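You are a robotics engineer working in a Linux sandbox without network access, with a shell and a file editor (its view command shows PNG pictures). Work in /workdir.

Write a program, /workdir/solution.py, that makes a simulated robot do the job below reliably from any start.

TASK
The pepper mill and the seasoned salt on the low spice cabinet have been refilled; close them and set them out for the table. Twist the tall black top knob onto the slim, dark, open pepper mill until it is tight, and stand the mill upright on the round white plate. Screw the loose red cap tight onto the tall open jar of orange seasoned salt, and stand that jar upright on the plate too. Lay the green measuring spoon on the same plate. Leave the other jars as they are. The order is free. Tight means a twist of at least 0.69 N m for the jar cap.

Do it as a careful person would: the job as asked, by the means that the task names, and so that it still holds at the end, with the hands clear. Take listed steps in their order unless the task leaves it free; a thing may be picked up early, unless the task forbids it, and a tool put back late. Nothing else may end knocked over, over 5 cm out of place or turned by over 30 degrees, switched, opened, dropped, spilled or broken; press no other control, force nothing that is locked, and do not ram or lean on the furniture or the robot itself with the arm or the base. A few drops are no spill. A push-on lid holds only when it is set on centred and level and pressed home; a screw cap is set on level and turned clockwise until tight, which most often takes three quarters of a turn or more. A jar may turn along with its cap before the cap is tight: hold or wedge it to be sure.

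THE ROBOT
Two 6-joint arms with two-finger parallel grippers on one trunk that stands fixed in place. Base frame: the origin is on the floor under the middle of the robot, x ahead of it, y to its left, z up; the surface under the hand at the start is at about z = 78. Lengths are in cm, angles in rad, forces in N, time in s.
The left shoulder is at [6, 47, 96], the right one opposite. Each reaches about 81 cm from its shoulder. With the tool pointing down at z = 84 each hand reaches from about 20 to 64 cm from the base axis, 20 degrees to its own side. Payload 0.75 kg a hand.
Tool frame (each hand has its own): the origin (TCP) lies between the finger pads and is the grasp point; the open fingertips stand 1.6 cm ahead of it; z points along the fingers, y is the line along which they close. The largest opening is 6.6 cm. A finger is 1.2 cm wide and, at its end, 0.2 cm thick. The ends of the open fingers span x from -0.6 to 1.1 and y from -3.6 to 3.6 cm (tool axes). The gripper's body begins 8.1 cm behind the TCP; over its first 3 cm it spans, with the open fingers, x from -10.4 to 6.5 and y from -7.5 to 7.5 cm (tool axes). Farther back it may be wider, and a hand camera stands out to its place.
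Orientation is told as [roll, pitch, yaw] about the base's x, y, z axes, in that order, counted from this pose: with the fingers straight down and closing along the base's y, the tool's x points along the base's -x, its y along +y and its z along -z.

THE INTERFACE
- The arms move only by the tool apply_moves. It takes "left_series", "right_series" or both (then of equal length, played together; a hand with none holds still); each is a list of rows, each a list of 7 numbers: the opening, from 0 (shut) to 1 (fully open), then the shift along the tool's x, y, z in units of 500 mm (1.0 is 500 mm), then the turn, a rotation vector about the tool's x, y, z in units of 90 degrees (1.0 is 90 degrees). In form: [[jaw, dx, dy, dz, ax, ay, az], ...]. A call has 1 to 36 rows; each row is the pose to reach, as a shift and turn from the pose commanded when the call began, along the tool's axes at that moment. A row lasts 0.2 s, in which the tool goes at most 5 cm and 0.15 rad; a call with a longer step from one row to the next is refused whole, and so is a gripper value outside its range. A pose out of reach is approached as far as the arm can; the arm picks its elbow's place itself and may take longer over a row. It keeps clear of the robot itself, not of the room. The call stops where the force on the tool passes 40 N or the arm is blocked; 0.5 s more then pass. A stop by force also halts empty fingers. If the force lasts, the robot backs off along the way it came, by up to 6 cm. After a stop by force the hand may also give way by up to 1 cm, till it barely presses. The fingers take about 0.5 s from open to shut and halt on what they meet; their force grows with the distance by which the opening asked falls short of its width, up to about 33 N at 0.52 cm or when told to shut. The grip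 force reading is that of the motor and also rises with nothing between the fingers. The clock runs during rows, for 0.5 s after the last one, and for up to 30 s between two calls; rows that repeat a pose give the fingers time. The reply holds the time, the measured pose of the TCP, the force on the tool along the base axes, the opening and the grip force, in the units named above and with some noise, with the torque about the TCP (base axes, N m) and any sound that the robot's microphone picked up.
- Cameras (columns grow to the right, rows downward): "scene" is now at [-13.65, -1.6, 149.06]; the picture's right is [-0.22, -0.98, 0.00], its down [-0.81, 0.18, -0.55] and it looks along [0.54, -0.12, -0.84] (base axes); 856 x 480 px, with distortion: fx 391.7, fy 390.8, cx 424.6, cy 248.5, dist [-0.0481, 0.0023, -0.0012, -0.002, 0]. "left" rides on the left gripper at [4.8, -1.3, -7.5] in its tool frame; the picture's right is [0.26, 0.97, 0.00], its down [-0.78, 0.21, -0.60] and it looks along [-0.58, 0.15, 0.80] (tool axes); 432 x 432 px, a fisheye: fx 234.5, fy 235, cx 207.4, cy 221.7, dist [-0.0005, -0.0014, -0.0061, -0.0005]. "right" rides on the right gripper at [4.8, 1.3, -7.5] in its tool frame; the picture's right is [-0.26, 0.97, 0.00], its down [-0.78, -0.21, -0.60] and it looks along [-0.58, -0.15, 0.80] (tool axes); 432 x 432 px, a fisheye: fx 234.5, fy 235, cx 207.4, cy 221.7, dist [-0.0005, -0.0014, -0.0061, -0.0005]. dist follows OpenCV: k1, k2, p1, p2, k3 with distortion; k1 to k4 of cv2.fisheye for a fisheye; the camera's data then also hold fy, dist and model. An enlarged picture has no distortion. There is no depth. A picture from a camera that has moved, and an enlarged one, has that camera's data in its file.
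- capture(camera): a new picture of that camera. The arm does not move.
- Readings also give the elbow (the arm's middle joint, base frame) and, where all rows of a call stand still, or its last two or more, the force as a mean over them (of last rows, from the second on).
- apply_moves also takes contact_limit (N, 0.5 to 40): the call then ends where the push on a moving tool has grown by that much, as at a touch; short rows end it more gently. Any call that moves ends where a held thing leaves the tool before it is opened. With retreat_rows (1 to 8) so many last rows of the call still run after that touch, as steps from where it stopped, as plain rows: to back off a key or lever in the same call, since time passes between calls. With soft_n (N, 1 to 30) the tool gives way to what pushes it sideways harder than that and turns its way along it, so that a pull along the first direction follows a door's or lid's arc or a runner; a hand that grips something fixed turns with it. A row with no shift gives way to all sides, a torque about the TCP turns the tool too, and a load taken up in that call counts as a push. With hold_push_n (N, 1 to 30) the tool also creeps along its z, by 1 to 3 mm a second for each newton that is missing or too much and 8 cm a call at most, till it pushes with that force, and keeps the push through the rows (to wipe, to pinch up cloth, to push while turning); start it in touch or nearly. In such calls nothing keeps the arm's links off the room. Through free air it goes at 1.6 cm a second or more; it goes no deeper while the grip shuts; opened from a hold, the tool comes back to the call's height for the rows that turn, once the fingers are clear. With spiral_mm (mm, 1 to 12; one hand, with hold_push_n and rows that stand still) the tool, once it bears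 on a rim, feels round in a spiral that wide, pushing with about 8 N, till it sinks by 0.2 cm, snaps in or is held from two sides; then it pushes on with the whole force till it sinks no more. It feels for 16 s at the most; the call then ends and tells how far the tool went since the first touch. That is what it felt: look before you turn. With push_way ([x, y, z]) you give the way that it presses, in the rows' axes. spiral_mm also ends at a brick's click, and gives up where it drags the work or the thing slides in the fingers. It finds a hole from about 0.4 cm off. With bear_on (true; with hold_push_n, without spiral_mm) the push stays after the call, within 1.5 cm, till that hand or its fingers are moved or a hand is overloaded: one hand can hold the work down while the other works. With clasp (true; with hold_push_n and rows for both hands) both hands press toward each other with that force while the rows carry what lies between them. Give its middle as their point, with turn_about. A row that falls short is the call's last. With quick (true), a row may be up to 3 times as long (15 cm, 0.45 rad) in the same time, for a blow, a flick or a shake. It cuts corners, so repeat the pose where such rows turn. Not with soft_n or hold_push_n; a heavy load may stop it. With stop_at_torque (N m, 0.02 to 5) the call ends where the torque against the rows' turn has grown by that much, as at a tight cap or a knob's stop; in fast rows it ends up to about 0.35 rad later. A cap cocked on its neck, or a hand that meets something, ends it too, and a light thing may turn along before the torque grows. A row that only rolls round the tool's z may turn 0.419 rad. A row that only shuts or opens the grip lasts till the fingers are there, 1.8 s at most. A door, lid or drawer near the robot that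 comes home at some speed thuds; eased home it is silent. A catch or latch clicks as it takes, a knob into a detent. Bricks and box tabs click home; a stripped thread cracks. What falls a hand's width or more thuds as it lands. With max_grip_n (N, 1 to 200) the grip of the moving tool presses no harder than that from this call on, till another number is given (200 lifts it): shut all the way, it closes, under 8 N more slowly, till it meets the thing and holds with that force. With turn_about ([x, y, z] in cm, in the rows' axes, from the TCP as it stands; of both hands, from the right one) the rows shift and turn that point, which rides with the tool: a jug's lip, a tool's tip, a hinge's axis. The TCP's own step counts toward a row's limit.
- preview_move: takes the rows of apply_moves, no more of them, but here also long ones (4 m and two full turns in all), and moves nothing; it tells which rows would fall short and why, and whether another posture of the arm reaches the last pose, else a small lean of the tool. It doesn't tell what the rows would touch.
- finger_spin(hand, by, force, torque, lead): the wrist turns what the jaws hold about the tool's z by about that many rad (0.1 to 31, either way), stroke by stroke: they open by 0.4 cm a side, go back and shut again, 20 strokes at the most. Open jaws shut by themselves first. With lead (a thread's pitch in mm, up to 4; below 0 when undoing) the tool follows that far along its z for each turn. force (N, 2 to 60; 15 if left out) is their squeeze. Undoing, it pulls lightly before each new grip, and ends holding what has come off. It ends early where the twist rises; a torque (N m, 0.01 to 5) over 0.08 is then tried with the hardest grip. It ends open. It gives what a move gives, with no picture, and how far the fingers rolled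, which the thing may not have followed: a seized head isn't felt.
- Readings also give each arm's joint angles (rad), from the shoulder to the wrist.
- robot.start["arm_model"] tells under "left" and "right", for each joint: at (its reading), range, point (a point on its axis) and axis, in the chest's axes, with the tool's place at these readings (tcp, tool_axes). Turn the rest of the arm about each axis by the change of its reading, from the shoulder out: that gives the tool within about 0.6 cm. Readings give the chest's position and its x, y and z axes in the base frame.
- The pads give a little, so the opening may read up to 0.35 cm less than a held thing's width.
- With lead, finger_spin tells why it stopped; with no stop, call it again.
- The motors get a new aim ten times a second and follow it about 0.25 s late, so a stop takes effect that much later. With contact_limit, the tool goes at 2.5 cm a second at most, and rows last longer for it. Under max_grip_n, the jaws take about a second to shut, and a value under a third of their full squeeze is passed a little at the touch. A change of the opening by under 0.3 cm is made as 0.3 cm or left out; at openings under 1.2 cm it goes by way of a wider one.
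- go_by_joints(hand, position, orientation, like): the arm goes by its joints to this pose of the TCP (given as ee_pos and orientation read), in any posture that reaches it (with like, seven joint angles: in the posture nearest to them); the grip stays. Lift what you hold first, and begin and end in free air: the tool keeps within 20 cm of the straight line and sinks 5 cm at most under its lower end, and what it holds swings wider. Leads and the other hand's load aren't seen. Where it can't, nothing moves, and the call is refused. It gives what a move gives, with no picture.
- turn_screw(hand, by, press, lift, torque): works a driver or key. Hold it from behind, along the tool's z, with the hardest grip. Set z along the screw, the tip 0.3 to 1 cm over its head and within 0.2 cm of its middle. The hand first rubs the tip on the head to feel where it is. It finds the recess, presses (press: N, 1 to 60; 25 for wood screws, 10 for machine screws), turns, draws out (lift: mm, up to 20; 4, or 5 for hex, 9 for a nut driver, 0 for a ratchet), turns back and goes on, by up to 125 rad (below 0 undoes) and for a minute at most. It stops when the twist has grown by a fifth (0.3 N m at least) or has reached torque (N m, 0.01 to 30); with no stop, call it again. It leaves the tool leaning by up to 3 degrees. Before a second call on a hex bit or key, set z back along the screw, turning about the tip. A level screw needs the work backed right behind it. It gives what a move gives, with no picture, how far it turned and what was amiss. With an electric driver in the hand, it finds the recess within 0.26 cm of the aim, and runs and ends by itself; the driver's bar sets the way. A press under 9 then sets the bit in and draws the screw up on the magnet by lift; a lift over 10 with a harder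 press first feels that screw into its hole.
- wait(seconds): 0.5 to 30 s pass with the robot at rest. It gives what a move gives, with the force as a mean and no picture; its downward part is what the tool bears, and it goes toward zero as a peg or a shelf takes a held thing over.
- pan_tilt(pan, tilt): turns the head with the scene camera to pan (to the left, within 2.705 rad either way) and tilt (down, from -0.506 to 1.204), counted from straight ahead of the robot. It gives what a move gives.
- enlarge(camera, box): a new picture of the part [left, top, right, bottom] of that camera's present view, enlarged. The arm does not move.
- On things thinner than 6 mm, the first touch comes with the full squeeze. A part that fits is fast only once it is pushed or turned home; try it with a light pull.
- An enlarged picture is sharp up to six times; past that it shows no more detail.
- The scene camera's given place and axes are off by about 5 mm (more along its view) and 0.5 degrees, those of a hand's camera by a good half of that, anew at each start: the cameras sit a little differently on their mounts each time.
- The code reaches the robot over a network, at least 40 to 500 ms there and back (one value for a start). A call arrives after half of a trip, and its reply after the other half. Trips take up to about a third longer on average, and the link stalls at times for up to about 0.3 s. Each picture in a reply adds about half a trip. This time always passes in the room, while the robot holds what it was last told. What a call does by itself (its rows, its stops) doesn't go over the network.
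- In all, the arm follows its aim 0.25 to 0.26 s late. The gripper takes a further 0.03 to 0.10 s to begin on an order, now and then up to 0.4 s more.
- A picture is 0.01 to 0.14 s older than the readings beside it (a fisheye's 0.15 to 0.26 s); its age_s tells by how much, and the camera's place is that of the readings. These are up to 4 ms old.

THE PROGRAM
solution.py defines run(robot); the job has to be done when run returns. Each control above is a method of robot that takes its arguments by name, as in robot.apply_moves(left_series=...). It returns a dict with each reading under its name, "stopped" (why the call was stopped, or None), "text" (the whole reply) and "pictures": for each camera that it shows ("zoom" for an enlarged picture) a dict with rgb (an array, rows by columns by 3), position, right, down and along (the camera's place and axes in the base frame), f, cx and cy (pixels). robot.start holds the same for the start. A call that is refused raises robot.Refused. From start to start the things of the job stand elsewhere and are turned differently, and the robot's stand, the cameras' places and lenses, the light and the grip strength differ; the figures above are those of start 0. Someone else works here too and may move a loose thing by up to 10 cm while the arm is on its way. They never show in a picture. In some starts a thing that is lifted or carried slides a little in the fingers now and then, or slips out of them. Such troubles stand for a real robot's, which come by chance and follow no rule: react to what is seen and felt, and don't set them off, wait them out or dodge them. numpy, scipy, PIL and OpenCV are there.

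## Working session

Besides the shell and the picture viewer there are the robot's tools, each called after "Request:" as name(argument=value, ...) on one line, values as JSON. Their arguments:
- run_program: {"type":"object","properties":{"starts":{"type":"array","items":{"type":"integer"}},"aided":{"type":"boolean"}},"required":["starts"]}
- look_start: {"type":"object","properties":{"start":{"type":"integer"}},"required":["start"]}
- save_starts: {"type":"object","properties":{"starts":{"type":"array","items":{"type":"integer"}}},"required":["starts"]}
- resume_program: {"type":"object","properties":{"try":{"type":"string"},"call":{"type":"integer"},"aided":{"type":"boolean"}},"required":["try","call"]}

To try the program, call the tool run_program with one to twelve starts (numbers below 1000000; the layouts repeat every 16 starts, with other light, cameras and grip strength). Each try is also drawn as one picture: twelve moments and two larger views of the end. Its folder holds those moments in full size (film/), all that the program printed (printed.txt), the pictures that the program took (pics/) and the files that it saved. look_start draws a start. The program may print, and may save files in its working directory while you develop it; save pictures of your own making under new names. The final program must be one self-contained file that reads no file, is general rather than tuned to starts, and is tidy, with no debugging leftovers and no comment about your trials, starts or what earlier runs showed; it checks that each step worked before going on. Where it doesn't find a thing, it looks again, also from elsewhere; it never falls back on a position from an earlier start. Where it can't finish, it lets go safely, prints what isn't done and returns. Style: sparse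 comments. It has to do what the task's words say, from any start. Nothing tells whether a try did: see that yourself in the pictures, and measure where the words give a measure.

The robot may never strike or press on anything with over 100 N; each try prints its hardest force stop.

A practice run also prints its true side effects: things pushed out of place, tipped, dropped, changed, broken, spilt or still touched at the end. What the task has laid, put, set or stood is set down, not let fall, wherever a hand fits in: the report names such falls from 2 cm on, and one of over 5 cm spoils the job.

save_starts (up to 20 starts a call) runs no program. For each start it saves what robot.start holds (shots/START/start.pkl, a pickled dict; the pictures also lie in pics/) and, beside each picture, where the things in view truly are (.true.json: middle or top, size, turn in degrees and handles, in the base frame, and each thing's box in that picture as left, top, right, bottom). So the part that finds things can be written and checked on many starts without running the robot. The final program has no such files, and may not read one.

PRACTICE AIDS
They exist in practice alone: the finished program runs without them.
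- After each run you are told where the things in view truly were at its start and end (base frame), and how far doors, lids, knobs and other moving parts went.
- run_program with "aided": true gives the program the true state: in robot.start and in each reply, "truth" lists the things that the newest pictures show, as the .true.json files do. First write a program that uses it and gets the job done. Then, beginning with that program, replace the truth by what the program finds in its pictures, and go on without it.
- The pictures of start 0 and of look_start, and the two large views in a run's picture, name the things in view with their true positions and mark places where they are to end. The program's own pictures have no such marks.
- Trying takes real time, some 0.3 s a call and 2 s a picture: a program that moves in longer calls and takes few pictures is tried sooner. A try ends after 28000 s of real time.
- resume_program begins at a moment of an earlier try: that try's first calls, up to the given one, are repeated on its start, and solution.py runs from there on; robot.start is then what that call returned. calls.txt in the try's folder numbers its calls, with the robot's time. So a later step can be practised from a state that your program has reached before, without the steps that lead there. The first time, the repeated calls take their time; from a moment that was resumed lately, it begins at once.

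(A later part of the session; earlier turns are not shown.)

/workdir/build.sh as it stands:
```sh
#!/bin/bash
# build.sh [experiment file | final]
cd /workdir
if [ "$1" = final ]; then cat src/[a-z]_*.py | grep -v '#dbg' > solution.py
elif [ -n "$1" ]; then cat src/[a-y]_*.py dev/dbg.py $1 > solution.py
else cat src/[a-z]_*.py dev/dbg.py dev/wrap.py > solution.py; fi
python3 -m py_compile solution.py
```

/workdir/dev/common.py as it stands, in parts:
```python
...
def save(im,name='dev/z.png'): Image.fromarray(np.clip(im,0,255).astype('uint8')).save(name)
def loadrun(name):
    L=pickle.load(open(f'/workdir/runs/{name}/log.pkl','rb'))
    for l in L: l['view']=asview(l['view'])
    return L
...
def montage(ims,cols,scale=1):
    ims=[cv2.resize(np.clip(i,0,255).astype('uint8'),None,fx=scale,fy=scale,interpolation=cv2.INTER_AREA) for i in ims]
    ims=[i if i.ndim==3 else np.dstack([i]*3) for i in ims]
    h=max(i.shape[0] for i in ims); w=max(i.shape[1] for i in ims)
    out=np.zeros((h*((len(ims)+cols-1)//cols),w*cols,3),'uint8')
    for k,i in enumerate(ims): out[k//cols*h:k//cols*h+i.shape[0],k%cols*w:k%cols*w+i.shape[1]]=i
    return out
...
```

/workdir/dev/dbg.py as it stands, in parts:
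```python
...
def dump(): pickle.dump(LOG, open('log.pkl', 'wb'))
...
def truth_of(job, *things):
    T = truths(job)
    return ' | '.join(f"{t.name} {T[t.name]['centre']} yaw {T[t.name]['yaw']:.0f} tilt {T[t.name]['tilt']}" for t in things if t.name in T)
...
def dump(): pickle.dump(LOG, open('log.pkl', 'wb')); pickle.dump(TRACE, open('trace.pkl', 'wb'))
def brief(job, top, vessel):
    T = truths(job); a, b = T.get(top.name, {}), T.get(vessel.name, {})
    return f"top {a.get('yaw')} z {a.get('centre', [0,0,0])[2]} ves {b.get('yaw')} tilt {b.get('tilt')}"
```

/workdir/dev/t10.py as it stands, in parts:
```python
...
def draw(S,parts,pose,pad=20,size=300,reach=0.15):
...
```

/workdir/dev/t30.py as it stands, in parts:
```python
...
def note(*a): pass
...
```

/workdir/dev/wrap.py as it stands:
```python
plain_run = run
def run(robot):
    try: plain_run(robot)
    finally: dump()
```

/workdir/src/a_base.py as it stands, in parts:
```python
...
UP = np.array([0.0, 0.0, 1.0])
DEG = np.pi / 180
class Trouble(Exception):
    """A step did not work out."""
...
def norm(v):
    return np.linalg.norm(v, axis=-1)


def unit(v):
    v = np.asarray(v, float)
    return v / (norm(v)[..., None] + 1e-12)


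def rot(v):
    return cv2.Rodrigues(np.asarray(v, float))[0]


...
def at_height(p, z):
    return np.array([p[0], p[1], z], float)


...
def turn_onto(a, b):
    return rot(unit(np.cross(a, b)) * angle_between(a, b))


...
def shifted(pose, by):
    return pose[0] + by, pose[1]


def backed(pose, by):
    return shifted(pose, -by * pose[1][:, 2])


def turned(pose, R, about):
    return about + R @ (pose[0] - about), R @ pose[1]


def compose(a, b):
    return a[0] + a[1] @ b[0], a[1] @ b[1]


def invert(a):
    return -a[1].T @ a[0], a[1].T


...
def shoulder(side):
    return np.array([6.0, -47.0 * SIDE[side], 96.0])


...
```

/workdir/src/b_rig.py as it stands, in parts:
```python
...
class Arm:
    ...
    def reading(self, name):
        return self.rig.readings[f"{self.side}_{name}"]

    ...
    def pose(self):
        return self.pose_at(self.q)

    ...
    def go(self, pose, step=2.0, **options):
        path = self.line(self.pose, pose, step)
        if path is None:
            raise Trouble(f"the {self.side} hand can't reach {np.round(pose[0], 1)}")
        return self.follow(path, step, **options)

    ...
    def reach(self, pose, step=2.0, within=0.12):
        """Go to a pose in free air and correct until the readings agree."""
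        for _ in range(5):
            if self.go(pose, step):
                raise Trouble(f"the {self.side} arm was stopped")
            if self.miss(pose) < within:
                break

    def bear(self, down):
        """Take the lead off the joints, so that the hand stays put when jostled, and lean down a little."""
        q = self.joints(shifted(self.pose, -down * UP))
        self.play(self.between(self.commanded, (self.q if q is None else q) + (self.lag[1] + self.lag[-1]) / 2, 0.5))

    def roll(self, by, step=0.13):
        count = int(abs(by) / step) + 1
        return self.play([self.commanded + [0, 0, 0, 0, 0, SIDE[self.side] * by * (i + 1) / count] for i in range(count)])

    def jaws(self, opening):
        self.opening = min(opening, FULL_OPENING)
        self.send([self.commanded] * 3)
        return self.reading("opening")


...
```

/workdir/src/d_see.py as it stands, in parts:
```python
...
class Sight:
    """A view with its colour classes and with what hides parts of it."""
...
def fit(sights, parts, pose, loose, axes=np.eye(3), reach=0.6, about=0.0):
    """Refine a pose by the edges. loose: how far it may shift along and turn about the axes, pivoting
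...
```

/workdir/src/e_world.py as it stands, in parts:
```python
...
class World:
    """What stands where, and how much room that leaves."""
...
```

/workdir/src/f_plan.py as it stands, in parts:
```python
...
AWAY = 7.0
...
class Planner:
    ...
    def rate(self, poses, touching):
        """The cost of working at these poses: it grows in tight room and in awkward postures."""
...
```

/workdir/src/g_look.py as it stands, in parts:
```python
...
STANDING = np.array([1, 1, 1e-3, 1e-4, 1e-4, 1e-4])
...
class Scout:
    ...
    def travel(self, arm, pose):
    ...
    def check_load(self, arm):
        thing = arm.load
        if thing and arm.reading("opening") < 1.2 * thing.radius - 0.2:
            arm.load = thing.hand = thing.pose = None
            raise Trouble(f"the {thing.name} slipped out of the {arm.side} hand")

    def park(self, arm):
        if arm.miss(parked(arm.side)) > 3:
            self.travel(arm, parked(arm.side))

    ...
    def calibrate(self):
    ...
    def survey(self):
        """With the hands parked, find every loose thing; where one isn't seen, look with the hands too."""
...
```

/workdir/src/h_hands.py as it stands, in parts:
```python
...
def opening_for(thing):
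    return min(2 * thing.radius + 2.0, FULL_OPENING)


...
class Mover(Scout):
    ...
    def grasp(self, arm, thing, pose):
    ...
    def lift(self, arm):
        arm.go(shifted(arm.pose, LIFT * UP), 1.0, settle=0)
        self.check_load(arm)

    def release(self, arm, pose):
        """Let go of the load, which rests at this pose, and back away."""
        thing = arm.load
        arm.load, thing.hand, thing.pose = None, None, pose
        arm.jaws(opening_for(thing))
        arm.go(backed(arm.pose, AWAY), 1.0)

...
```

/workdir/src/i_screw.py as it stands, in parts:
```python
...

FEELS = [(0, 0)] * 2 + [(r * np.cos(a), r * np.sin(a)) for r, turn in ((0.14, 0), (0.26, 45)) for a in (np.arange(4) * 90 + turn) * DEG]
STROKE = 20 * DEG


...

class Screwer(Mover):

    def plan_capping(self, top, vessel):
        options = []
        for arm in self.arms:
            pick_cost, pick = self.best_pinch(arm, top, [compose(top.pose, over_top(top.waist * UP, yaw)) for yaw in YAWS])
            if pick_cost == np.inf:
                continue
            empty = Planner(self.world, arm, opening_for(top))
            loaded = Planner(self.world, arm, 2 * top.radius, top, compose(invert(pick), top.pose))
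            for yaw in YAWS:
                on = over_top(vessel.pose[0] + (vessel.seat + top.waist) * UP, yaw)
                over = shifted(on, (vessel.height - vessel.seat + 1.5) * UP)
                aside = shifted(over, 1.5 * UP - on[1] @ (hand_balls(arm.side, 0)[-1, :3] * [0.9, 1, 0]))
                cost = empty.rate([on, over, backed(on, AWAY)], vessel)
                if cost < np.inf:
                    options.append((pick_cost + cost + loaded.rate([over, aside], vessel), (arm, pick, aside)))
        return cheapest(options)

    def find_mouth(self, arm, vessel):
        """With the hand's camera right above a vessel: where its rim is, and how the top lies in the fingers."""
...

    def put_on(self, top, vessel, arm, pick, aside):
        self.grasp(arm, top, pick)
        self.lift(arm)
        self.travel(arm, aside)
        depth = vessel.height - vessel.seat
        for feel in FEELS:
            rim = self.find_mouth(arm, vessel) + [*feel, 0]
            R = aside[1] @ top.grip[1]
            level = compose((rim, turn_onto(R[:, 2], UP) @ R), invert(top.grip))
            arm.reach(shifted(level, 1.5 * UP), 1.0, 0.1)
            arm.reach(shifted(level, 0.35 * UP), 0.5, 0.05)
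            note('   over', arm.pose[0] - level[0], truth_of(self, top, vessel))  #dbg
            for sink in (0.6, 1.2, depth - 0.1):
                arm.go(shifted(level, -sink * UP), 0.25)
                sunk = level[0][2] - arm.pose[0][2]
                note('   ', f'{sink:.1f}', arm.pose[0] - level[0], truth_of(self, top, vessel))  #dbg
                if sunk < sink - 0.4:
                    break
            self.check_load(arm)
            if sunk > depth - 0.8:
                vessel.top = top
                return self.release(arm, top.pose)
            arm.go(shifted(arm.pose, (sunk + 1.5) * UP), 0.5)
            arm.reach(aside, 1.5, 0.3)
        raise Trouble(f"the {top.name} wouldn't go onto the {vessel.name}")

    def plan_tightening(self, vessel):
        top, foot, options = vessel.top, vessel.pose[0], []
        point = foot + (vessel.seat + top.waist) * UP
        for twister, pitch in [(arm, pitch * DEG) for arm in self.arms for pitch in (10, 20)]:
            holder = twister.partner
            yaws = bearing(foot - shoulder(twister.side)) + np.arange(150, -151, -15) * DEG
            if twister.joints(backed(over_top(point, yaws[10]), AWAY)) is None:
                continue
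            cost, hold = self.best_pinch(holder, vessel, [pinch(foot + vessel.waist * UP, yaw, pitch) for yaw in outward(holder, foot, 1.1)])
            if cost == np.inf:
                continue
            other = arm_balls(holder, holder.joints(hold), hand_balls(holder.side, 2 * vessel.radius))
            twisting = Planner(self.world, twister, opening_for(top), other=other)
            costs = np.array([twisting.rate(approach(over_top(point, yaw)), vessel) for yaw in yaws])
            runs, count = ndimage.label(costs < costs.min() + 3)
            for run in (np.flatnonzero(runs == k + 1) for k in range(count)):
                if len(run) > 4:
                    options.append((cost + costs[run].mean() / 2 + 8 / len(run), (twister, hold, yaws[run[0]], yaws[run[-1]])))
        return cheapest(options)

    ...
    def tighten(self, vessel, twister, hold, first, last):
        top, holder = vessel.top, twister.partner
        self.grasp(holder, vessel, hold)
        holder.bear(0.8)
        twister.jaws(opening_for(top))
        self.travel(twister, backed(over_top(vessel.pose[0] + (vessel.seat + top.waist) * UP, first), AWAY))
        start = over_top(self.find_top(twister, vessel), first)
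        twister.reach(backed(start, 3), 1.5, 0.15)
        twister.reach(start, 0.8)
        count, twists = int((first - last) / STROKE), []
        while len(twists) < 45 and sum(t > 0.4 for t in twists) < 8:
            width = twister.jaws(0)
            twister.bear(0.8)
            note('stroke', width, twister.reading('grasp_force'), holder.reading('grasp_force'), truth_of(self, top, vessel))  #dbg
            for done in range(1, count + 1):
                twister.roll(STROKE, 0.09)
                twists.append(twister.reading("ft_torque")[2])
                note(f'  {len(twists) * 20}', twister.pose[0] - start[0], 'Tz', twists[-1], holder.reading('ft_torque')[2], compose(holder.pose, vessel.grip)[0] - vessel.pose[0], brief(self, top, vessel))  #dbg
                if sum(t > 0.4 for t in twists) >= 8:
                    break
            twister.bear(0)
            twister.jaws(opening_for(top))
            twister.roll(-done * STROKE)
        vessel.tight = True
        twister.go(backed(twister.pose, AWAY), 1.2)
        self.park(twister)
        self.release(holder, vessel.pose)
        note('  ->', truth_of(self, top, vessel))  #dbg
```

View /workdir/dev/z.png

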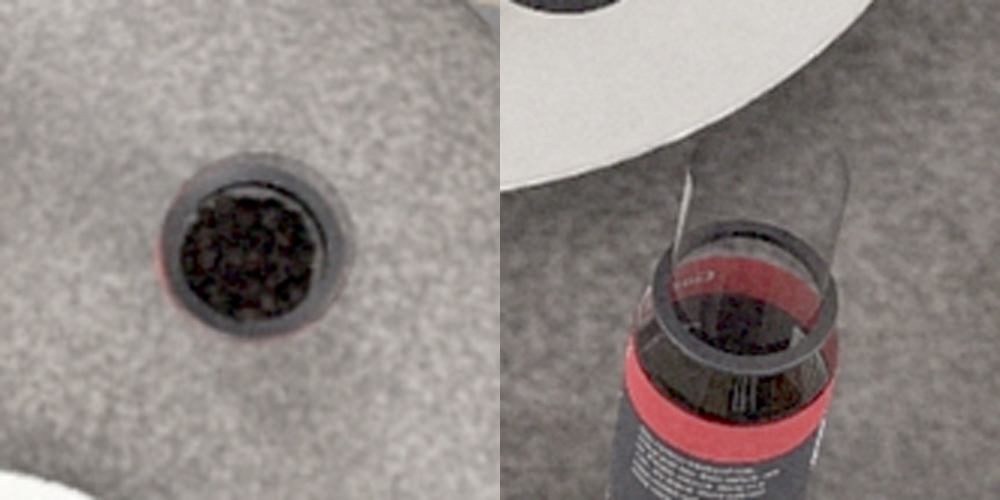

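```bash
cd /workdir; python3 - <<'E'
import re
s=open('src/i_screw.py').read()
s=s.replace('''FEELS = [(0, 0)] * 2 + [(r * np.cos(a), r * np.sin(a)) for r, turn in ((0.14, 0), (0.26, 45)) for a in (np.arange(4) * 90 + turn) * DEG]
STROKE = 20 * DEG
''','''DIP = 0.55
STROKE = 10 * DEG
''')
s=s.replace('''class Screwer(Mover):
''','''def slanted(level, rim, top, way, slant, out, up):
    """The pose level, with the top's rim dipped toward a way, and shifted along that way and up."""
    dip = rot(np.cross(UP, way) * slant * np.arcsin(DIP / (top.radius - 0.1)))
    return shifted(turned(level, dip, rim), out * way + up * UP)


class Screwer(Mover):
''')
a=s.index('    def put_on('); b=s.index('    def plan_tightening')
s=s[:a]+'''    def ease_on(self, arm, vessel, rim, level, way):
        """Hook the top's rim over the neck at a slant, which centres the neck in it; then level and lower it."""
        top, depth = arm.load, vessel.height - vessel.seat
        for slant, out, up in ((1, 0.4, 1.4), (1, 0.4, 0.75)):
            arm.reach(slanted(level, rim, top, way, slant, out, up), 0.7, 0.1)
        for slant, out, up in ((1, 0.35, 0.25), (1, -0.2, 0.05), (0.5, -0.2, -0.25), (0, -0.15, -0.6)):
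            goal = slanted(level, rim, top, way, slant, out, up)
            arm.go(goal, 0.25)
            note('   ', slant, out, up, arm.pose[0] - goal[0], truth_of(self, top, vessel))  #dbg
        for sink in (1.2, depth - 0.1):
            arm.go(shifted(level, -sink * UP), 0.25)
            sunk = level[0][2] - arm.pose[0][2]
            note('   ', f'{sink:.1f}', arm.pose[0] - level[0], truth_of(self, top, vessel))  #dbg
            if sunk < sink - 0.4:
                break
        self.check_load(arm)
        return sunk > depth - 0.8

    def put_on(self, top, vessel, arm, pick, aside, way):
        self.grasp(arm, top, pick)
        self.lift(arm)
        self.travel(arm, aside)
        for _ in range(6):
            rim = self.find_mouth(arm, vessel)
            R = aside[1] @ top.grip[1]
            level = compose((rim, turn_onto(R[:, 2], UP) @ R), invert(top.grip))
            if self.ease_on(arm, vessel, rim, level, way):
                vessel.top = top
                return self.release(arm, top.pose)
            arm.go((at_height(arm.pose[0], level[0][2] + 1.5), arm.pose[1]), 0.5)
            arm.reach(aside, 1.5, 0.3)
        raise Trouble(f"the {top.name} wouldn't go onto the {vessel.name}")

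'''+s[b:]
s=s.replace('''                cost = empty.rate([on, over, backed(on, AWAY)], vessel)
                if cost < np.inf:
                    options.append((pick_cost + cost + loaded.rate([over, aside], vessel), (arm, pick, aside)))
''','''                cost = empty.rate([on, over, backed(on, AWAY)], vessel)
                if cost < np.inf:
                    way = unit((shoulder(arm.side) - on[0]) * [1, 1, 0])
                    hook = slanted(shifted(over, -1.5 * UP), vessel.pose[0] + vessel.height * UP, top, way, 1, 0.4, 0)
                    options.append((pick_cost + cost + loaded.rate([over, aside, hook], vessel), (arm, pick, aside, way)))
''')
a=s.index('        count, twists = int(')
s=s[:a]+'''        turn, twists, total = 0.0, [], 0.0
        width = twister.jaws(0)
        twister.bear(0.4)
        note('stroke', width, twister.reading('grasp_force'), holder.reading('grasp_force'), truth_of(self, top, vessel))  #dbg
        while total < 400 * DEG:
            step = STROKE if not twists or max(twists[-3:]) < 0.2 else 3 * DEG
            if turn + step > first - last:
                twister.bear(0)
                twister.jaws(opening_for(top))
                twister.roll(-turn)
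                twister.reach(start, 0.8)
                turn = 0.0
                width = twister.jaws(0)
                twister.bear(0.4)
                note('stroke', width, twister.reading('grasp_force'), holder.reading('grasp_force'), truth_of(self, top, vessel))  #dbg
            twister.roll(step, 0.09)
            turn, total = turn + step, total + step
            twists.append(twister.reading("ft_torque")[2])
            if total > 200 * DEG: note(f'  {total / DEG:.0f}', twister.pose[0] - start[0], 'Tz', twists[-1], holder.reading('ft_torque')[2], compose(holder.pose, vessel.grip)[0] - vessel.pose[0], brief(self, top, vessel))  #dbg
            if twists[-1] > 1.0 or sum(t > 0.3 for t in twists) > 9 or norm(twister.pose[0] - start[0]) > 0.8:
                break
        vessel.tight = True
        twister.roll(-3 * DEG)
        twister.bear(0)
        twister.jaws(opening_for(top))
        twister.go(backed(twister.pose, AWAY), 1.2)
        self.park(twister)
        self.release(holder, vessel.pose)
        note('  ->', truth_of(self, top, vessel))  #dbg
'''
open('src/i_screw.py','w').write(s)
E
cat > dev/e8.py <<'E'
def run(robot):
    try: main(robot)
    finally: dump()
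def main(robot):
    job = Screwer(robot); W = job.world
    job.calibrate(); job.survey()
    for top, vessel in ((W.cap, W.jar), (W.knob, W.mill)):
        c, how = job.plan_capping(top, vessel); note('plan', c)
        if c < 30: job.put_on(top, vessel, *how); job.survey()
    for vessel in (W.jar, W.mill):
        if vessel.top:
            c, how = job.plan_tightening(vessel); note('plan', c)
            if c < 30: job.tighten(vessel, *how); job.survey()
E
./build.sh dev/e8.py
```

```text
(no output)
```

Request:
run_program(starts=[12,3,5], aided=true)

```text
start 12: the program ran to its end; ended at 454 s after 301 calls; force stops 0; side effects: none; picture: runs/016_start12/film.png
truly, at the start (base frame, cm): peppercorns jar middle [28.7, -10.8, 84.2], turned 31.0 degrees; dinner plate middle [51.0, -5.0, 79.2], turned -90.0 degrees; seasoned salt jar middle [36.1, 14.1, 86.4], turned -64.0 degrees; teaspoon measure middle [25.2, -21.9, 78.3], turned 22.0 degrees; jar cap middle [45.0, -27.0, 93.5], turned -72.0 degrees; spray cap middle [27.0, -39.0, 97.0], turned -75.0 degrees; jar cap middle [28.0, 12.0, 79.1], turned -90.0 degrees; jar cap middle [43.0, -41.8, 97.0], turned -72.0 degrees; jar cap middle [53.0, -30.4, 94.5], turned -72.0 degrees; jar cap middle [27.0, -3.0, 79.8], turned -90.0 degrees; meat tenderizer jar middle [45.0, -27.0, 86.1], turned -72.0 degrees; jar cap middle [63.7, -18.8, 110.3], turned -57.0 degrees; ranch mix box middle [62.1, -23.4, 103.3], turned -90.0 degrees; cooking spray can middle [27.0, -39.0, 88.0], turned -75.0 degrees; garlic powder jar middle [63.7, -18.8, 105.6], turned -57.0 degrees; chili powder jar middle [63.6, -16.5, 120.8], turned -70.0 degrees
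truly, at the end (base frame, cm): peppercorns jar middle [28.7, -10.4, 84.2], turned 18.0 degrees; dinner plate middle [51.0, -5.0, 79.2], turned -90.0 degrees; seasoned salt jar middle [36.0, 14.4, 86.4], turned -64.0 degrees; teaspoon measure middle [25.2, -21.9, 78.3], turned 22.0 degrees; spray cap middle [27.0, -39.0, 97.0], turned -75.0 degrees; jar cap middle [30.0, -43.9, 89.5], turned -72.0 degrees; cooking spray can middle [27.0, -39.0, 88.0], turned -75.0 degrees; jar cap middle [43.0, -41.8, 97.0], turned -72.0 degrees; jar cap middle [36.0, 14.4, 94.0], turned 103.0 degrees; popcorn salt jar middle [30.0, -43.9, 84.1], turned -72.0 degrees; jar cap middle [45.0, -27.0, 93.5], turned -72.0 degrees; jar cap middle [33.0, -48.0, 85.7], turned -72.0 degrees; jar cap middle [28.7, -10.4, 88.9], turned -28.0 degrees; steak seasoning jar middle [43.0, -41.8, 87.9], turned -72.0 degrees; white pepper jar middle [33.0, -48.0, 82.1], turned -72.0 degrees; jar cap middle [53.0, -30.4, 94.5], turned -72.0 degrees

start 3: the program crashed; ended at 149 s after 75 calls; force stops 0; side effects: seasoned salt/cap is still touched; picture: runs/016_start3/film.png
truly, at the start (base frame, cm): peppercorns jar middle [30.9, -11.2, 84.2], turned 136.0 degrees; dinner plate middle [51.0, -5.0, 79.2], turned -90.0 degrees; seasoned salt jar middle [39.5, 16.6, 86.4], turned 4.0 degrees; teaspoon measure middle [30.2, -29.3, 78.4], turned 177.0 degrees; jar cap middle [28.0, 12.0, 79.1], turned -90.0 degrees; jar cap middle [45.0, -27.0, 93.5], turned -72.0 degrees; jar cap middle [27.0, -3.0, 79.8], turned -90.0 degrees; spray cap middle [27.0, -39.0, 97.0], turned -75.0 degrees; celery salt jar middle [63.7, 0.0, 106.0], turned -45.0 degrees; jar cap middle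 [63.7, 0.0, 111.1], turned -45.0 degrees; meat tenderizer jar middle [45.0, -27.0, 86.1], turned -72.0 degrees; onion salt jar middle [63.7, 5.1, 120.5], turned -52.0 degrees; jar cap middle [53.0, -30.4, 94.5], turned -72.0 degrees; bay leaves jar middle [63.7, -5.6, 106.0], turned -48.0 degrees; jar cap middle [63.7, -5.6, 111.0], turned -48.0 degrees; garlic pepper jar middle [63.4, -0.4, 121.4], turned -58.0 degrees
truly, at the end (base frame, cm): peppercorns jar middle [30.9, -11.2, 84.2], turned 136.0 degrees; dinner plate middle [51.0, -5.0, 79.2], turned -90.0 degrees; seasoned salt jar middle [39.5, 16.6, 86.4], turned 4.0 degrees; teaspoon measure middle [30.2, -29.3, 78.4], turned 177.0 degrees; jar cap middle [44.4, 17.9, 98.2], turned -59.0 degrees; spray cap middle [27.0, -39.0, 97.0], turned -75.0 degrees; jar cap middle [30.0, -43.9, 89.5], turned -72.0 degrees; celery salt jar middle [63.7, 0.0, 106.0], turned -45.0 degrees; cooking spray can middle [27.0, -39.0, 88.0], turned -75.0 degrees; allspice jar middle [69.4, 6.2, 105.9], turned -82.0 degrees; jar cap middle [43.0, -41.8, 97.0], turned -72.0 degrees; jar cap middle [63.7, 0.0, 111.1], turned -45.0 degrees; jar cap middle [69.4, 6.2, 110.9], turned -82.0 degrees; bay leaves jar middle [63.7, -5.6, 106.0], turned -48.0 degrees; onion salt jar middle [63.7, 5.1, 120.5], turned -52.0 degrees; popcorn salt jar middle [30.0, -43.9, 84.1], turned -72.0 degrees
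Traceback (most recent call last):
  File "solution.py", line 1558, in run
    try: main(robot)
         ~~~~^^^^^^^
  File "solution.py", line 1565, in main
    if c < 30: job.put_on(top, vessel, *how); job.survey()
               ~~~~~~~~~~^^^^^^^^^^^^^^^^^^^
  File "solution.py", line 1443, in put_on
    rim = self.find_mouth(arm, vessel)
  File "solution.py", line 1417, in find_mouth
    self.confirm(vessel, [sight])
    ~~~~~~~~~~~~^^^^^^^^^^^^^^^^^
  File "solution.py", line 1221, in confirm
    raise Trouble(f"the {thing.name} isn't where it was")
<run_path>.Trouble: the salt jar isn't where it was

start 5: the program ran to its end; ended at 449 s after 225 calls; force stops 0; side effects: none; picture: runs/016_start5/film.png
truly, at the start (base frame, cm): peppercorns jar middle [33.5, -7.6, 84.2], turned 78.0 degrees; dinner plate middle [56.0, 0.0, 79.2], turned -90.0 degrees; seasoned salt jar middle [43.9, 20.8, 86.4], turned 95.0 degrees; teaspoon measure middle [40.0, -21.8, 78.4], turned -71.0 degrees; jar cap middle [32.0, 2.0, 79.8], turned -90.0 degrees; spray cap middle [32.0, -34.0, 97.0], turned -75.0 degrees; jar cap middle [50.0, -22.0, 93.5], turned -72.0 degrees; cooking spray can middle [32.0, -34.0, 88.0], turned -75.0 degrees; meat tenderizer jar middle [50.0, -22.0, 86.1], turned -72.0 degrees; jar cap middle [33.0, 17.0, 79.1], turned -90.0 degrees; jar cap middle [35.0, -38.9, 89.5], turned -72.0 degrees; jar cap middle [58.0, -25.4, 94.5], turned -72.0 degrees; jar cap middle [48.0, -36.8, 97.0], turned -72.0 degrees; popcorn salt jar middle [35.0, -38.9, 84.1], turned -72.0 degrees; steak seasoning jar middle [48.0, -36.8, 87.9], turned -72.0 degrees; minced onion jar middle [58.0, -25.4, 86.6], turned -72.0 degrees
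truly, at the end (base frame, cm): peppercorns jar middle [33.4, -8.0, 84.2], turned 72.0 degrees; dinner plate middle [56.0, 0.0, 79.2], turned -90.0 degrees; seasoned salt jar middle [43.8, 20.7, 86.4], turned 95.0 degrees; teaspoon measure middle [40.0, -21.8, 78.4], turned -71.0 degrees; spray cap middle [32.0, -34.0, 97.0], turned -75.0 degrees; jar cap middle [35.0, -38.9, 89.5], turned -72.0 degrees; cooking spray can middle [32.0, -34.0, 88.0], turned -75.0 degrees; jar cap middle [48.0, -36.8, 97.0], turned -72.0 degrees; jar cap middle [43.8, 20.7, 94.3], turned -45.0 degrees; popcorn salt jar middle [35.0, -38.9, 84.1], turned -72.0 degrees; jar cap middle [38.0, -43.0, 85.7], turned -72.0 degrees; white pepper jar middle [38.0, -43.0, 82.1], turned -72.0 degrees; jar cap middle [33.4, -8.0, 88.9], turned -67.0 degrees; jar cap middle [50.0, -22.0, 93.5], turned -72.0 degrees; steak seasoning jar middle [48.0, -36.8, 87.9], turned -72.0 degrees; jar cap middle [58.0, -40.9, 96.5], turned -72.0 degrees
truly, parts that move: wide spice cabinet drawer slides from 0 (shut) to 300 (open) mm: 0 at the start, 0 to 0 on the way, 0 at the end
```

```bash
cd /workdir; for s in 12 3 5; do echo == $s; tail -n +8 runs/016_start$s/notes.txt | cut -c1-190; done
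```

```text
== 12
plan 1.5281922752230936
grasp red cap left pitch 90 miss [-0.04 -0.07 -0.04] width 4.88 red cap [27.9, 12.1, 79.2] yaw -90 tilt 0
  grip red cap [0.18 0.07 1.98] change [0.11 0.07 0.02] turn [ 0. -0.  0.] 0.82 29
    1 0.35 0.25 [-0.04 -0.04 -0.15] red cap [35.6, 14.5, 96.1] yaw 1 tilt 13 | salt jar [36.1, 14.1, 86.4] yaw -64 tilt 0
    1 -0.2 0.05 [-0.04 -0.03  0.03] red cap [36.0, 14.0, 96.1] yaw 1 tilt 13 | salt jar [36.2, 14.0, 86.4] yaw -64 tilt 1
    0.5 -0.2 -0.25 [-0.1   0.04 -0.03] red cap [36.1, 14.0, 95.7] yaw 1 tilt 6 | salt jar [36.1, 14.1, 86.4] yaw -64 tilt 0
    0 -0.15 -0.6 [0.15 0.05 0.1 ] red cap [36.3, 14.0, 95.4] yaw 1 tilt 0 | salt jar [36.2, 14.1, 86.4] yaw -64 tilt 0
    1.2 [ 0.15 -0.04 -1.21] red cap [36.2, 14.0, 94.8] yaw 1 tilt 0 | salt jar [36.1, 14.1, 86.4] yaw -64 tilt 0
    1.8 [-0.02  0.01 -1.7 ] red cap [36.1, 14.1, 94.3] yaw 1 tilt 0 | salt jar [36.1, 14.1, 86.4] yaw -64 tilt 0
plan 0.5075846589895053
grasp knob right pitch 90 miss [-0.12  0.18  0.03] width 3.19 knob [26.8, -2.8, 79.8] yaw -89 tilt 0
  grip knob [-0.04  0.09  3.08] change [-0.19  0.09  0.06] turn [-0.  0.  0.] 0.71 30
  rings [0.13 0.13 8.77]
    1 0.35 0.25 [ 0.11 -0.11  0.06] knob [28.3, -11.7, 92.4] yaw -104 tilt 21 | pepper mill [28.7, -10.8, 84.2] yaw 31 tilt 0
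    1 -0.2 0.05 [ 0.16 -0.04  0.11] knob [28.7, -11.2, 92.3] yaw -104 tilt 21 | pepper mill [28.8, -10.7, 84.2] yaw 31 tilt 2
    0.5 -0.2 -0.25 [-0.02  0.04  0.15] knob [28.7, -10.9, 92.1] yaw -105 tilt 11 | pepper mill [28.7, -10.7, 84.2] yaw 31 tilt 1
    0 -0.15 -0.6 [-0.06 -0.01 -0.03] knob [28.8, -10.7, 91.6] yaw -105 tilt 0 | pepper mill [28.7, -10.8, 84.2] yaw 31 tilt 0
    1.2 [-0.1  -0.07 -1.4 ] knob [28.6, -10.9, 90.8] yaw -104 tilt 0 | pepper mill [28.7, -10.8, 84.2] yaw 31 tilt 0
    3.1 [-0.08 -0.03 -3.06] knob [28.7, -10.8, 89.2] yaw -104 tilt 0 | pepper mill [28.7, -10.8, 84.2] yaw 31 tilt 0
  refit salt jar [35.5  14.54 78.  ] moved [-0.36 -0.11 -0.  ] 0.74 60
plan 1.0487210884444784
  refit salt jar [35.74 14.86 78.  ] moved [ 0.24  0.32 -0.  ] 0.65 60
grasp salt jar right pitch 10 miss [-0.05  0.03 -0.05] width 5.45 salt jar [36.0, 14.2, 86.4] yaw -64 tilt 0
  top [-0.11 -0.18  0.08] 0.83 30
stroke 4.85 32.8 33.0 red cap [35.9, 14.3, 94.3] yaw 1 tilt 1 | salt jar [35.9, 14.3, 86.4] yaw -64 tilt 0
  210 [ 0.11  0.05 -0.34] Tz 0.08 -0.02 [0.02 0.31 0.06] top 151.0 z 94.1 ves -64.0 tilt 0
  220 [ 0.11  0.05 -0.34] Tz 0.07 -0.07 [0.02 0.31 0.06] top 141.0 z 94.1 ves -64.0 tilt 0
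  230 [ 0.11  0.05 -0.34] Tz 0.05 0.0 [0.01 0.33 0.06] top 131.0 z 94.1 ves -64.0 tilt 0
  240 [ 0.14  0.02 -0.34] Tz 0.09 0.02 [0.01 0.33 0.06] top 121.0 z 94.0 ves -64.0 tilt 0
  250 [ 0.13  0.03 -0.42] Tz 0.48 -0.21 [-0.    0.33  0.06] top 113.0 z 94.0 ves -64.0 tilt 0
  253 [ 0.17  0.06 -0.42] Tz 0.58 -0.3 [-0.    0.33  0.06] top 110.0 z 94.0 ves -64.0 tilt 0
  256 [ 0.14  0.08 -0.42] Tz 0.78 -0.45 [-0.    0.33  0.06] top 108.0 z 94.1 ves -64.0 tilt 0
  259 [ 0.2   0.01 -0.37] Tz 0.91 -0.64 [0.04 0.31 0.08] top 105.0 z 94.0 ves -64.0 tilt 0
  262 [ 0.18 -0.01 -0.37] Tz 1.05 -0.77 [0.04 0.31 0.08] top 103.0 z 94.0 ves -64.0 tilt 0
  -> red cap [36.0, 14.4, 94.0] yaw 103 tilt 0 | salt jar [36.0, 14.4, 86.4] yaw -64 tilt 0
  refit salt jar [35.49 14.82 78.  ] moved [-0.25 -0.04  0.  ] 0.85 60
plan 4.992704522470037
  refit pepper mill [ 29.25 -11.16  78.  ] moved [ 0.55 -0.8  -0.  ] 0.63 60
grasp pepper mill left pitch 10 miss [-0.01 -0.1   0.04] width 3.38 pepper mill [28.8, -10.9, 84.2] yaw 33 tilt 0
  top [-0.34  0.68  0.02] 0.63 36
stroke 3.14 33.1 33.0 knob [29.0, -10.9, 89.2] yaw -102 tilt 0 | pepper mill [29.0, -11.0, 84.2] yaw 33 tilt 1
  210 [ 0.2  -0.06 -0.03] Tz 0.05 -0.03 [ 0.17 -0.24 -0.08] top 48.0 z 89.0 ves 34.0 tilt 1
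  220 [ 0.2  -0.06 -0.03] Tz 0.05 -0.01 [ 0.17 -0.24 -0.08] top 38.0 z 89.0 ves 34.0 tilt 1
  230 [ 0.18 -0.09 -0.03] Tz 0.08 -0.03 [ 0.2  -0.3  -0.01] top 28.0 z 89.0 ves 34.0 tilt 1
  240 [ 0.18 -0.09 -0.03] Tz 0.1 -0.06 [ 0.2  -0.3  -0.01] top 18.0 z 89.0 ves 34.0 tilt 1
  250 [ 0.18 -0.1  -0.12] Tz 0.21 -0.09 [ 0.19 -0.3  -0.01] top 8.0 z 89.0 ves 34.0 tilt 1
  253 [ 0.18 -0.1  -0.12] Tz 0.18 -0.17 [ 0.3  -0.28  0.03] top 5.0 z 89.0 ves 34.0 tilt 1
  256 [ 0.18 -0.1  -0.12] Tz 0.23 -0.14 [ 0.3  -0.28  0.03] top 2.0 z 89.0 ves 34.0 tilt 1
  259 [ 0.16 -0.13 -0.12] Tz 0.31 -0.22 [ 0.3  -0.28  0.03] top 0.0 z 89.0 ves 34.0 tilt 1
  262 [ 0.19 -0.15 -0.12] Tz 0.31 -0.26 [ 0.3  -0.28  0.03] top -3.0 z 89.0 ves 34.0 tilt 1
  265 [ 0.21 -0.12 -0.12] Tz 0.42 -0.28 [ 0.3  -0.28  0.03] top -6.0 z 89.0 ves 34.0 tilt 1
  268 [ 0.21 -0.12 -0.12] Tz 0.38 -0.2 [ 0.3  -0.28  0.03] top -9.0 z 89.0 ves 34.0 tilt 1
  271 [ 0.21 -0.12 -0.12] Tz 0.49 -0.34 [ 0.3  -0.28  0.03] top -12.0 z 89.0 ves 34.0 tilt 1
  274 [ 0.1  -0.05 -0.12] Tz 0.49 -0.41 [ 0.29 -0.28  0.03] top -14.0 z 89.0 ves 31.0 tilt 1
  277 [ 0.01  0.06 -0.12] Tz 0.29 -0.21 [ 0.15 -0.33  0.03] top -18.0 z 89.0 ves 28.0 tilt 1
  280 [-0.    0.11 -0.12] Tz 0.31 -0.18 [ 0.15 -0.33  0.03] top -21.0 z 89.0 ves 25.0 tilt 1
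  283 [-0.07  0.15 -0.12] Tz 0.49 -0.3 [ 0.09 -0.35  0.03] top -23.0 z 89.0 ves 23.0 tilt 1
  286 [-0.07  0.18 -0.12] Tz 0.68 -0.5 [ 0.07 -0.36  0.02] top -25.0 z 89.0 ves 21.0 tilt 1
  289 [-0.11  0.25 -0.12] Tz 0.61 -0.48 [ 0.07 -0.36  0.02] top -28.0 z 89.0 ves 17.0 tilt 1
  -> knob [28.7, -10.4, 88.9] yaw -28 tilt 0 | pepper mill [28.7, -10.4, 84.2] yaw 18 tilt 0
  refit pepper mill [28.67 -9.94 78.  ] moved [-0.58  1.22 -0.  ] 0.72 60
== 3
plan 0.21333196427386675
grasp red cap left pitch 90 miss [-0.01 -0.03 -0.11] width 4.92 red cap [28.0, 12.0, 79.2] yaw -90 tilt 0
  grip red cap [-0.02 -0.03  1.89] change [-0.03 -0.02  0.  ] turn [ 0. -0.  0.] 0.74 29
  refit salt jar [39.04 16.28 78.  ] moved [ 0.04 -0.02 -0.  ] 0.38 24
  search salt jar [45.31 22.12 78.  ] [ 0. -0.  1.] -0.00 0.10 26
  refit salt jar [39.04 16.29 78.  ] moved [ 0.04 -0.   -0.  ] 0.30 76
  search salt jar [42.87 17.62 78.  ] [ 0. -0.  1.] 0.26 0.33 56
== 5
plan 0.21960517153126435
grasp red cap left pitch 90 miss [-0.14 -0.07 -0.04] width 4.9 red cap [32.9, 16.9, 79.2] yaw -90 tilt 0
  grip red cap [-0.1   0.04  1.87] change [-0.    0.04 -0.1 ] turn [ 0. -0.  0.] 0.81 27
    1 0.35 0.25 [0.06 0.02 0.04] red cap [43.4, 21.1, 96.2] yaw -44 tilt 13 | salt jar [43.9, 20.8, 86.4] yaw 95 tilt 0
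    1 -0.2 0.05 [0.02 0.04 0.05] red cap [43.9, 20.8, 96.0] yaw -44 tilt 13 | salt jar [44.0, 20.8, 86.4] yaw 95 tilt 0
    0.5 -0.2 -0.25 [-0.12  0.02  0.01] red cap [43.8, 20.7, 95.7] yaw -45 tilt 6 | salt jar [43.9, 20.8, 86.4] yaw 95 tilt 0
    0 -0.15 -0.6 [-0.05 -0.08 -0.  ] red cap [44.0, 20.6, 95.3] yaw -45 tilt 0 | salt jar [43.9, 20.8, 86.4] yaw 95 tilt 0
    1.2 [ 0.   -0.07 -1.22] red cap [43.9, 20.7, 94.6] yaw -45 tilt 0 | salt jar [43.9, 20.8, 86.4] yaw 95 tilt 0
    1.8 [-0.07 -0.03 -1.64] red cap [43.8, 20.7, 94.3] yaw -45 tilt 0 | salt jar [43.8, 20.7, 86.4] yaw 95 tilt 0
plan 1.6960634038596134
grasp knob right pitch 90 miss [-0.17 -0.31 -0.32] width 3.13 knob [32.0, 2.1, 79.9] yaw -90 tilt 0
  grip knob [-0.54 -0.03  2.54] change [-0.15 -0.03 -0.13] turn [0. 0. 0.] 0.69 30
  rings [ 0.1  -0.03  8.77]
    1 0.35 0.25 [-0.01 -0.01  0.17] knob [32.8, -8.6, 92.5] yaw -151 tilt 21 | pepper mill [33.5, -7.6, 84.2] yaw 78 tilt 0
    1 -0.2 0.05 [ 0.14 -0.03  0.12] knob [33.3, -8.1, 92.3] yaw -152 tilt 21 | pepper mill [33.6, -7.6, 84.2] yaw 78 tilt 1
    0.5 -0.2 -0.25 [-0.1   0.04 -0.02] knob [33.3, -7.8, 91.9] yaw -151 tilt 10 | pepper mill [33.5, -7.6, 84.2] yaw 78 tilt 0
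    0 -0.15 -0.6 [ 0.01  0.02 -0.07] knob [33.5, -7.5, 91.5] yaw -150 tilt 0 | pepper mill [33.5, -7.6, 84.2] yaw 78 tilt 0
    1.2 [ 0.08  0.02 -1.26] knob [33.4, -7.7, 90.9] yaw -150 tilt 0 | pepper mill [33.5, -7.6, 84.2] yaw 78 tilt 0
    3.1 [ 0.11 -0.02 -2.93] knob [33.5, -7.7, 89.2] yaw -150 tilt 0 | pepper mill [33.5, -7.7, 84.2] yaw 80 tilt 0
plan inf
plan 2.962411997845526
  refit pepper mill [33.49 -7.45 78.  ] moved [-0.25  0.2   0.  ] 0.66 60
grasp pepper mill left pitch 10 miss [-0.07 -0.05  0.01] width 3.49 pepper mill [33.5, -7.8, 84.2] yaw 79 tilt 0
  top [ 0.22 -0.43  0.06] 0.59 36
stroke 3.17 32.8 32.6 knob [33.6, -8.0, 89.2] yaw -150 tilt 0 | pepper mill [33.6, -7.9, 84.2] yaw 79 tilt 0
  210 [ 0.08 -0.07 -0.36] Tz 0.13 -0.04 [-0.08 -0.33 -0.06] top 0.0 z 89.0 ves 78.0 tilt 0
  220 [ 0.1  -0.11 -0.36] Tz 0.08 -0.03 [-0.2  -0.4  -0.06] top -10.0 z 89.0 ves 78.0 tilt 0
  230 [ 0.1  -0.11 -0.36] Tz 0.05 -0.12 [-0.07 -0.33 -0.06] top -20.0 z 89.0 ves 78.0 tilt 0
  240 [ 0.14 -0.12 -0.36] Tz 0.07 -0.03 [-0.07 -0.33 -0.06] top -30.0 z 89.0 ves 78.0 tilt 0
  250 [ 0.22 -0.17 -0.36] Tz 0.1 -0.08 [-0.07 -0.33 -0.06] top -40.0 z 88.9 ves 78.0 tilt 0
  260 [ 0.22 -0.18 -0.4 ] Tz 0.26 -0.28 [ 0.04 -0.28 -0.06] top -49.0 z 88.9 ves 78.0 tilt 0
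  263 [ 0.21 -0.12 -0.36] Tz 0.36 -0.18 [ 0.05 -0.29 -0.02] top -52.0 z 88.9 ves 78.0 tilt 0
  266 [ 0.18 -0.17 -0.41] Tz 0.34 -0.29 [ 0.05 -0.29 -0.02] top -55.0 z 88.9 ves 78.0 tilt 0
  269 [ 0.18 -0.17 -0.41] Tz 0.38 -0.28 [ 0.05 -0.29 -0.02] top -58.0 z 88.9 ves 78.0 tilt 0
  272 [ 0.2  -0.13 -0.41] Tz 0.35 -0.37 [ 0.05 -0.29 -0.02] top -61.0 z 88.9 ves 78.0 tilt 0
  275 [ 0.03 -0.14 -0.44] Tz 0.61 -0.44 [-0.02 -0.33 -0.02] top -63.0 z 88.9 ves 76.0 tilt 0
  278 [-0.03 -0.13 -0.44] Tz 0.68 -0.53 [-0.05 -0.35 -0.02] top -66.0 z 88.9 ves 74.0 tilt 0
  281 [ 0.03 -0.14 -0.44] Tz 0.98 -0.74 [-0.06 -0.33 -0.06] top -68.0 z 88.9 ves 72.0 tilt 0
  284 [-0.03 -0.13 -0.44] Tz 0.87 -0.65 [-0.06 -0.33 -0.06] top -68.0 z 88.9 ves 72.0 tilt 0
  287 [-0.09 -0.06 -0.44] Tz 0.76 -0.68 [-0.06 -0.33 -0.06] top -68.0 z 88.9 ves 72.0 tilt 0
  290 [-0.09  0.04 -0.44] Tz 0.78 -0.56 [-0.06 -0.33 -0.06] top -68.0 z 88.9 ves 72.0 tilt 0
  -> knob [33.4, -8.0, 88.9] yaw -67 tilt 0 | pepper mill [33.4, -8.0, 84.2] yaw 72 tilt 0
  refit pepper mill [33.57 -7.99 78.  ] moved [ 0.08 -0.54 -0.  ] 0.72 60
```

```bash
cd /workdir; cat > dev/t31.py <<'E'
exec(open('dev/t10.py').read())
def show(run,k,name,top=None,size=400):
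    L=loadrun(run); l=L[k]; W=World(); t={x.name:x for x in W.things}[name]
    if top: t.top=dict(W.pairs)[t]
    S=Sight(l['view'],l['balls']); pose=l['poses'][name]
    p2,share,n=fit([S],t.parts,pose,STANDING,reach=0.8,about=t.height/2)
    print(run,k,l['tag'],name,p2[0]-pose[0],share,n)
    return draw(S,t.parts,p2,size=size)
if __name__=='__main__' and sys.argv[0].endswith('t31.py'):
  for r in ('016_start12','016_start3','016_start5'):
    print(r,[(i,l['tag'],round(l['t'])) for i,l in enumerate(loadrun(r))])
  ims=[show('016_start3',2,'salt jar'),show('016_start3',3,'salt jar'),show('016_start3',0,'salt jar'),show('016_start12',11,'pepper mill',1),show('016_start12',8,'salt jar',1),show('016_start12',2,'salt jar')]
  save(montage([i for i in ims if i is not None],3))
E
python3 dev/t31.py
```

```text
016_start12 [(0, 'scene', 131), (1, 'left', 142), (2, 'left', 157), (3, 'scene', 188), (4, 'right', 197), (5, 'right', 214), (6, 'scene', 214), (7, 'scene', 256), (8, 'right', 268), (9, 'left', 286), (10, 'scene', 351), (11, 'left', 365), (12, 'right', 384), (13, 'scene', 454)]
016_start3 [(0, 'scene', 127), (1, 'left', 134), (2, 'left', 149), (3, 'scene', 149)]
016_start5 [(0, 'scene', 157), (1, 'left', 166), (2, 'left', 183), (3, 'scene', 232), (4, 'right', 242), (5, 'right', 270), (6, 'scene', 270), (7, 'scene', 316), (8, 'left', 329), (9, 'right', 349), (10, 'scene', 448)]
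016_start3 2 left salt jar [ 0.04 -0.02 -0.  ] 0.3793103448275862 24
016_start3 3 scene salt jar [1.18 0.4  0.  ] 0.21052631578947367 52Traceback (most recent call last):
  File "/workdir/dev/t31.py", line 12, in <module>
    ims=[show('016_start3',2,'salt jar'),show('016_start3',3,'salt jar'),show('016_start3',0,'salt jar'),show('016_start12',11,'pepper mill',1),show('016_start12',8,'salt jar',1),show('016_start12',2,'salt jar')]
                                                                         ~~~~^^^^^^^^^^^^^^^^^^^^^^^^^^^
  File "/workdir/dev/t31.py", line 6, in show
    p2,share,n=fit([S],t.parts,pose,STANDING,reach=0.8,about=t.height/2)
               ~~~^^^^^^^^^^^^^^^^^^^^^^^^^^^^^^^^^^^^^^^^^^^^^^^^^^^^^^
  File "/workdir/src/d_see.py", line 197, in fit
    pivot, x = pose[0] + about * pose[1][:, 2], np.zeros(6)
               ~~~~^^^
TypeError: 'NoneType' object is not subscriptable
```

View /workdir/dev/z.png

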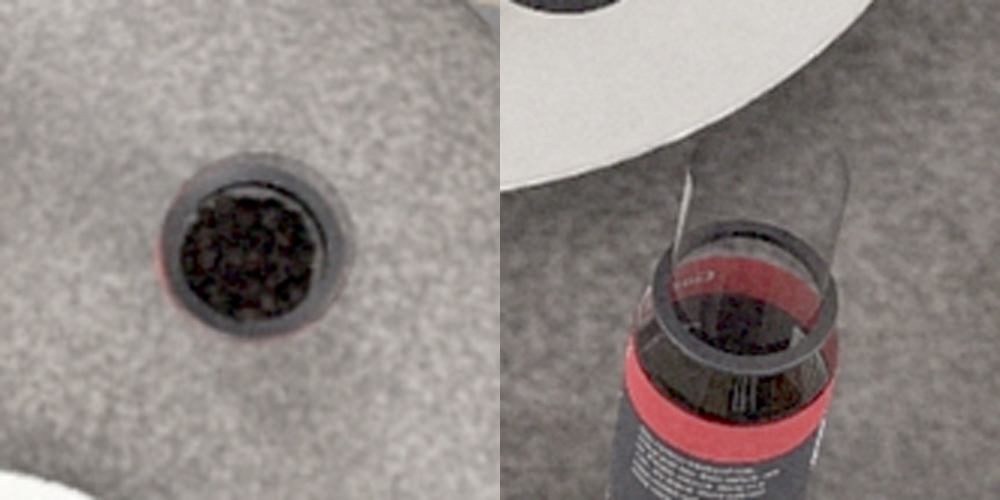

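```bash
cd /workdir; sed -i "s/pose=l\['poses'\]\[name\]/pose=l['poses'][name] or L[k+1]['poses'][name]/" dev/t31.py; python3 dev/t31.py
```

```text
016_start12 [(0, 'scene', 131), (1, 'left', 142), (2, 'left', 157), (3, 'scene', 188), (4, 'right', 197), (5, 'right', 214), (6, 'scene', 214), (7, 'scene', 256), (8, 'right', 268), (9, 'left', 286), (10, 'scene', 351), (11, 'left', 365), (12, 'right', 384), (13, 'scene', 454)]
016_start3 [(0, 'scene', 127), (1, 'left', 134), (2, 'left', 149), (3, 'scene', 149)]
016_start5 [(0, 'scene', 157), (1, 'left', 166), (2, 'left', 183), (3, 'scene', 232), (4, 'right', 242), (5, 'right', 270), (6, 'scene', 270), (7, 'scene', 316), (8, 'left', 329), (9, 'right', 349), (10, 'scene', 448)]
016_start3 2 left salt jar [ 0.04 -0.02 -0.  ] 0.3793103448275862 24
016_start3 3 scene salt jar [1.18 0.4  0.  ] 0.21052631578947367 52
016_start3 0 scene salt jar [-0. -0. -0.] 0.5263157894736842 52
016_start12 11 left pepper mill [ 0.55 -0.8  -0.  ] 0.6307692307692307 60
016_start12 8 right salt jar [ 0.24  0.32 -0.  ] 0.6461538461538462 60
016_start12 2 left salt jar [ 0.1   0.01 -0.  ] 0.8275862068965517 24
```

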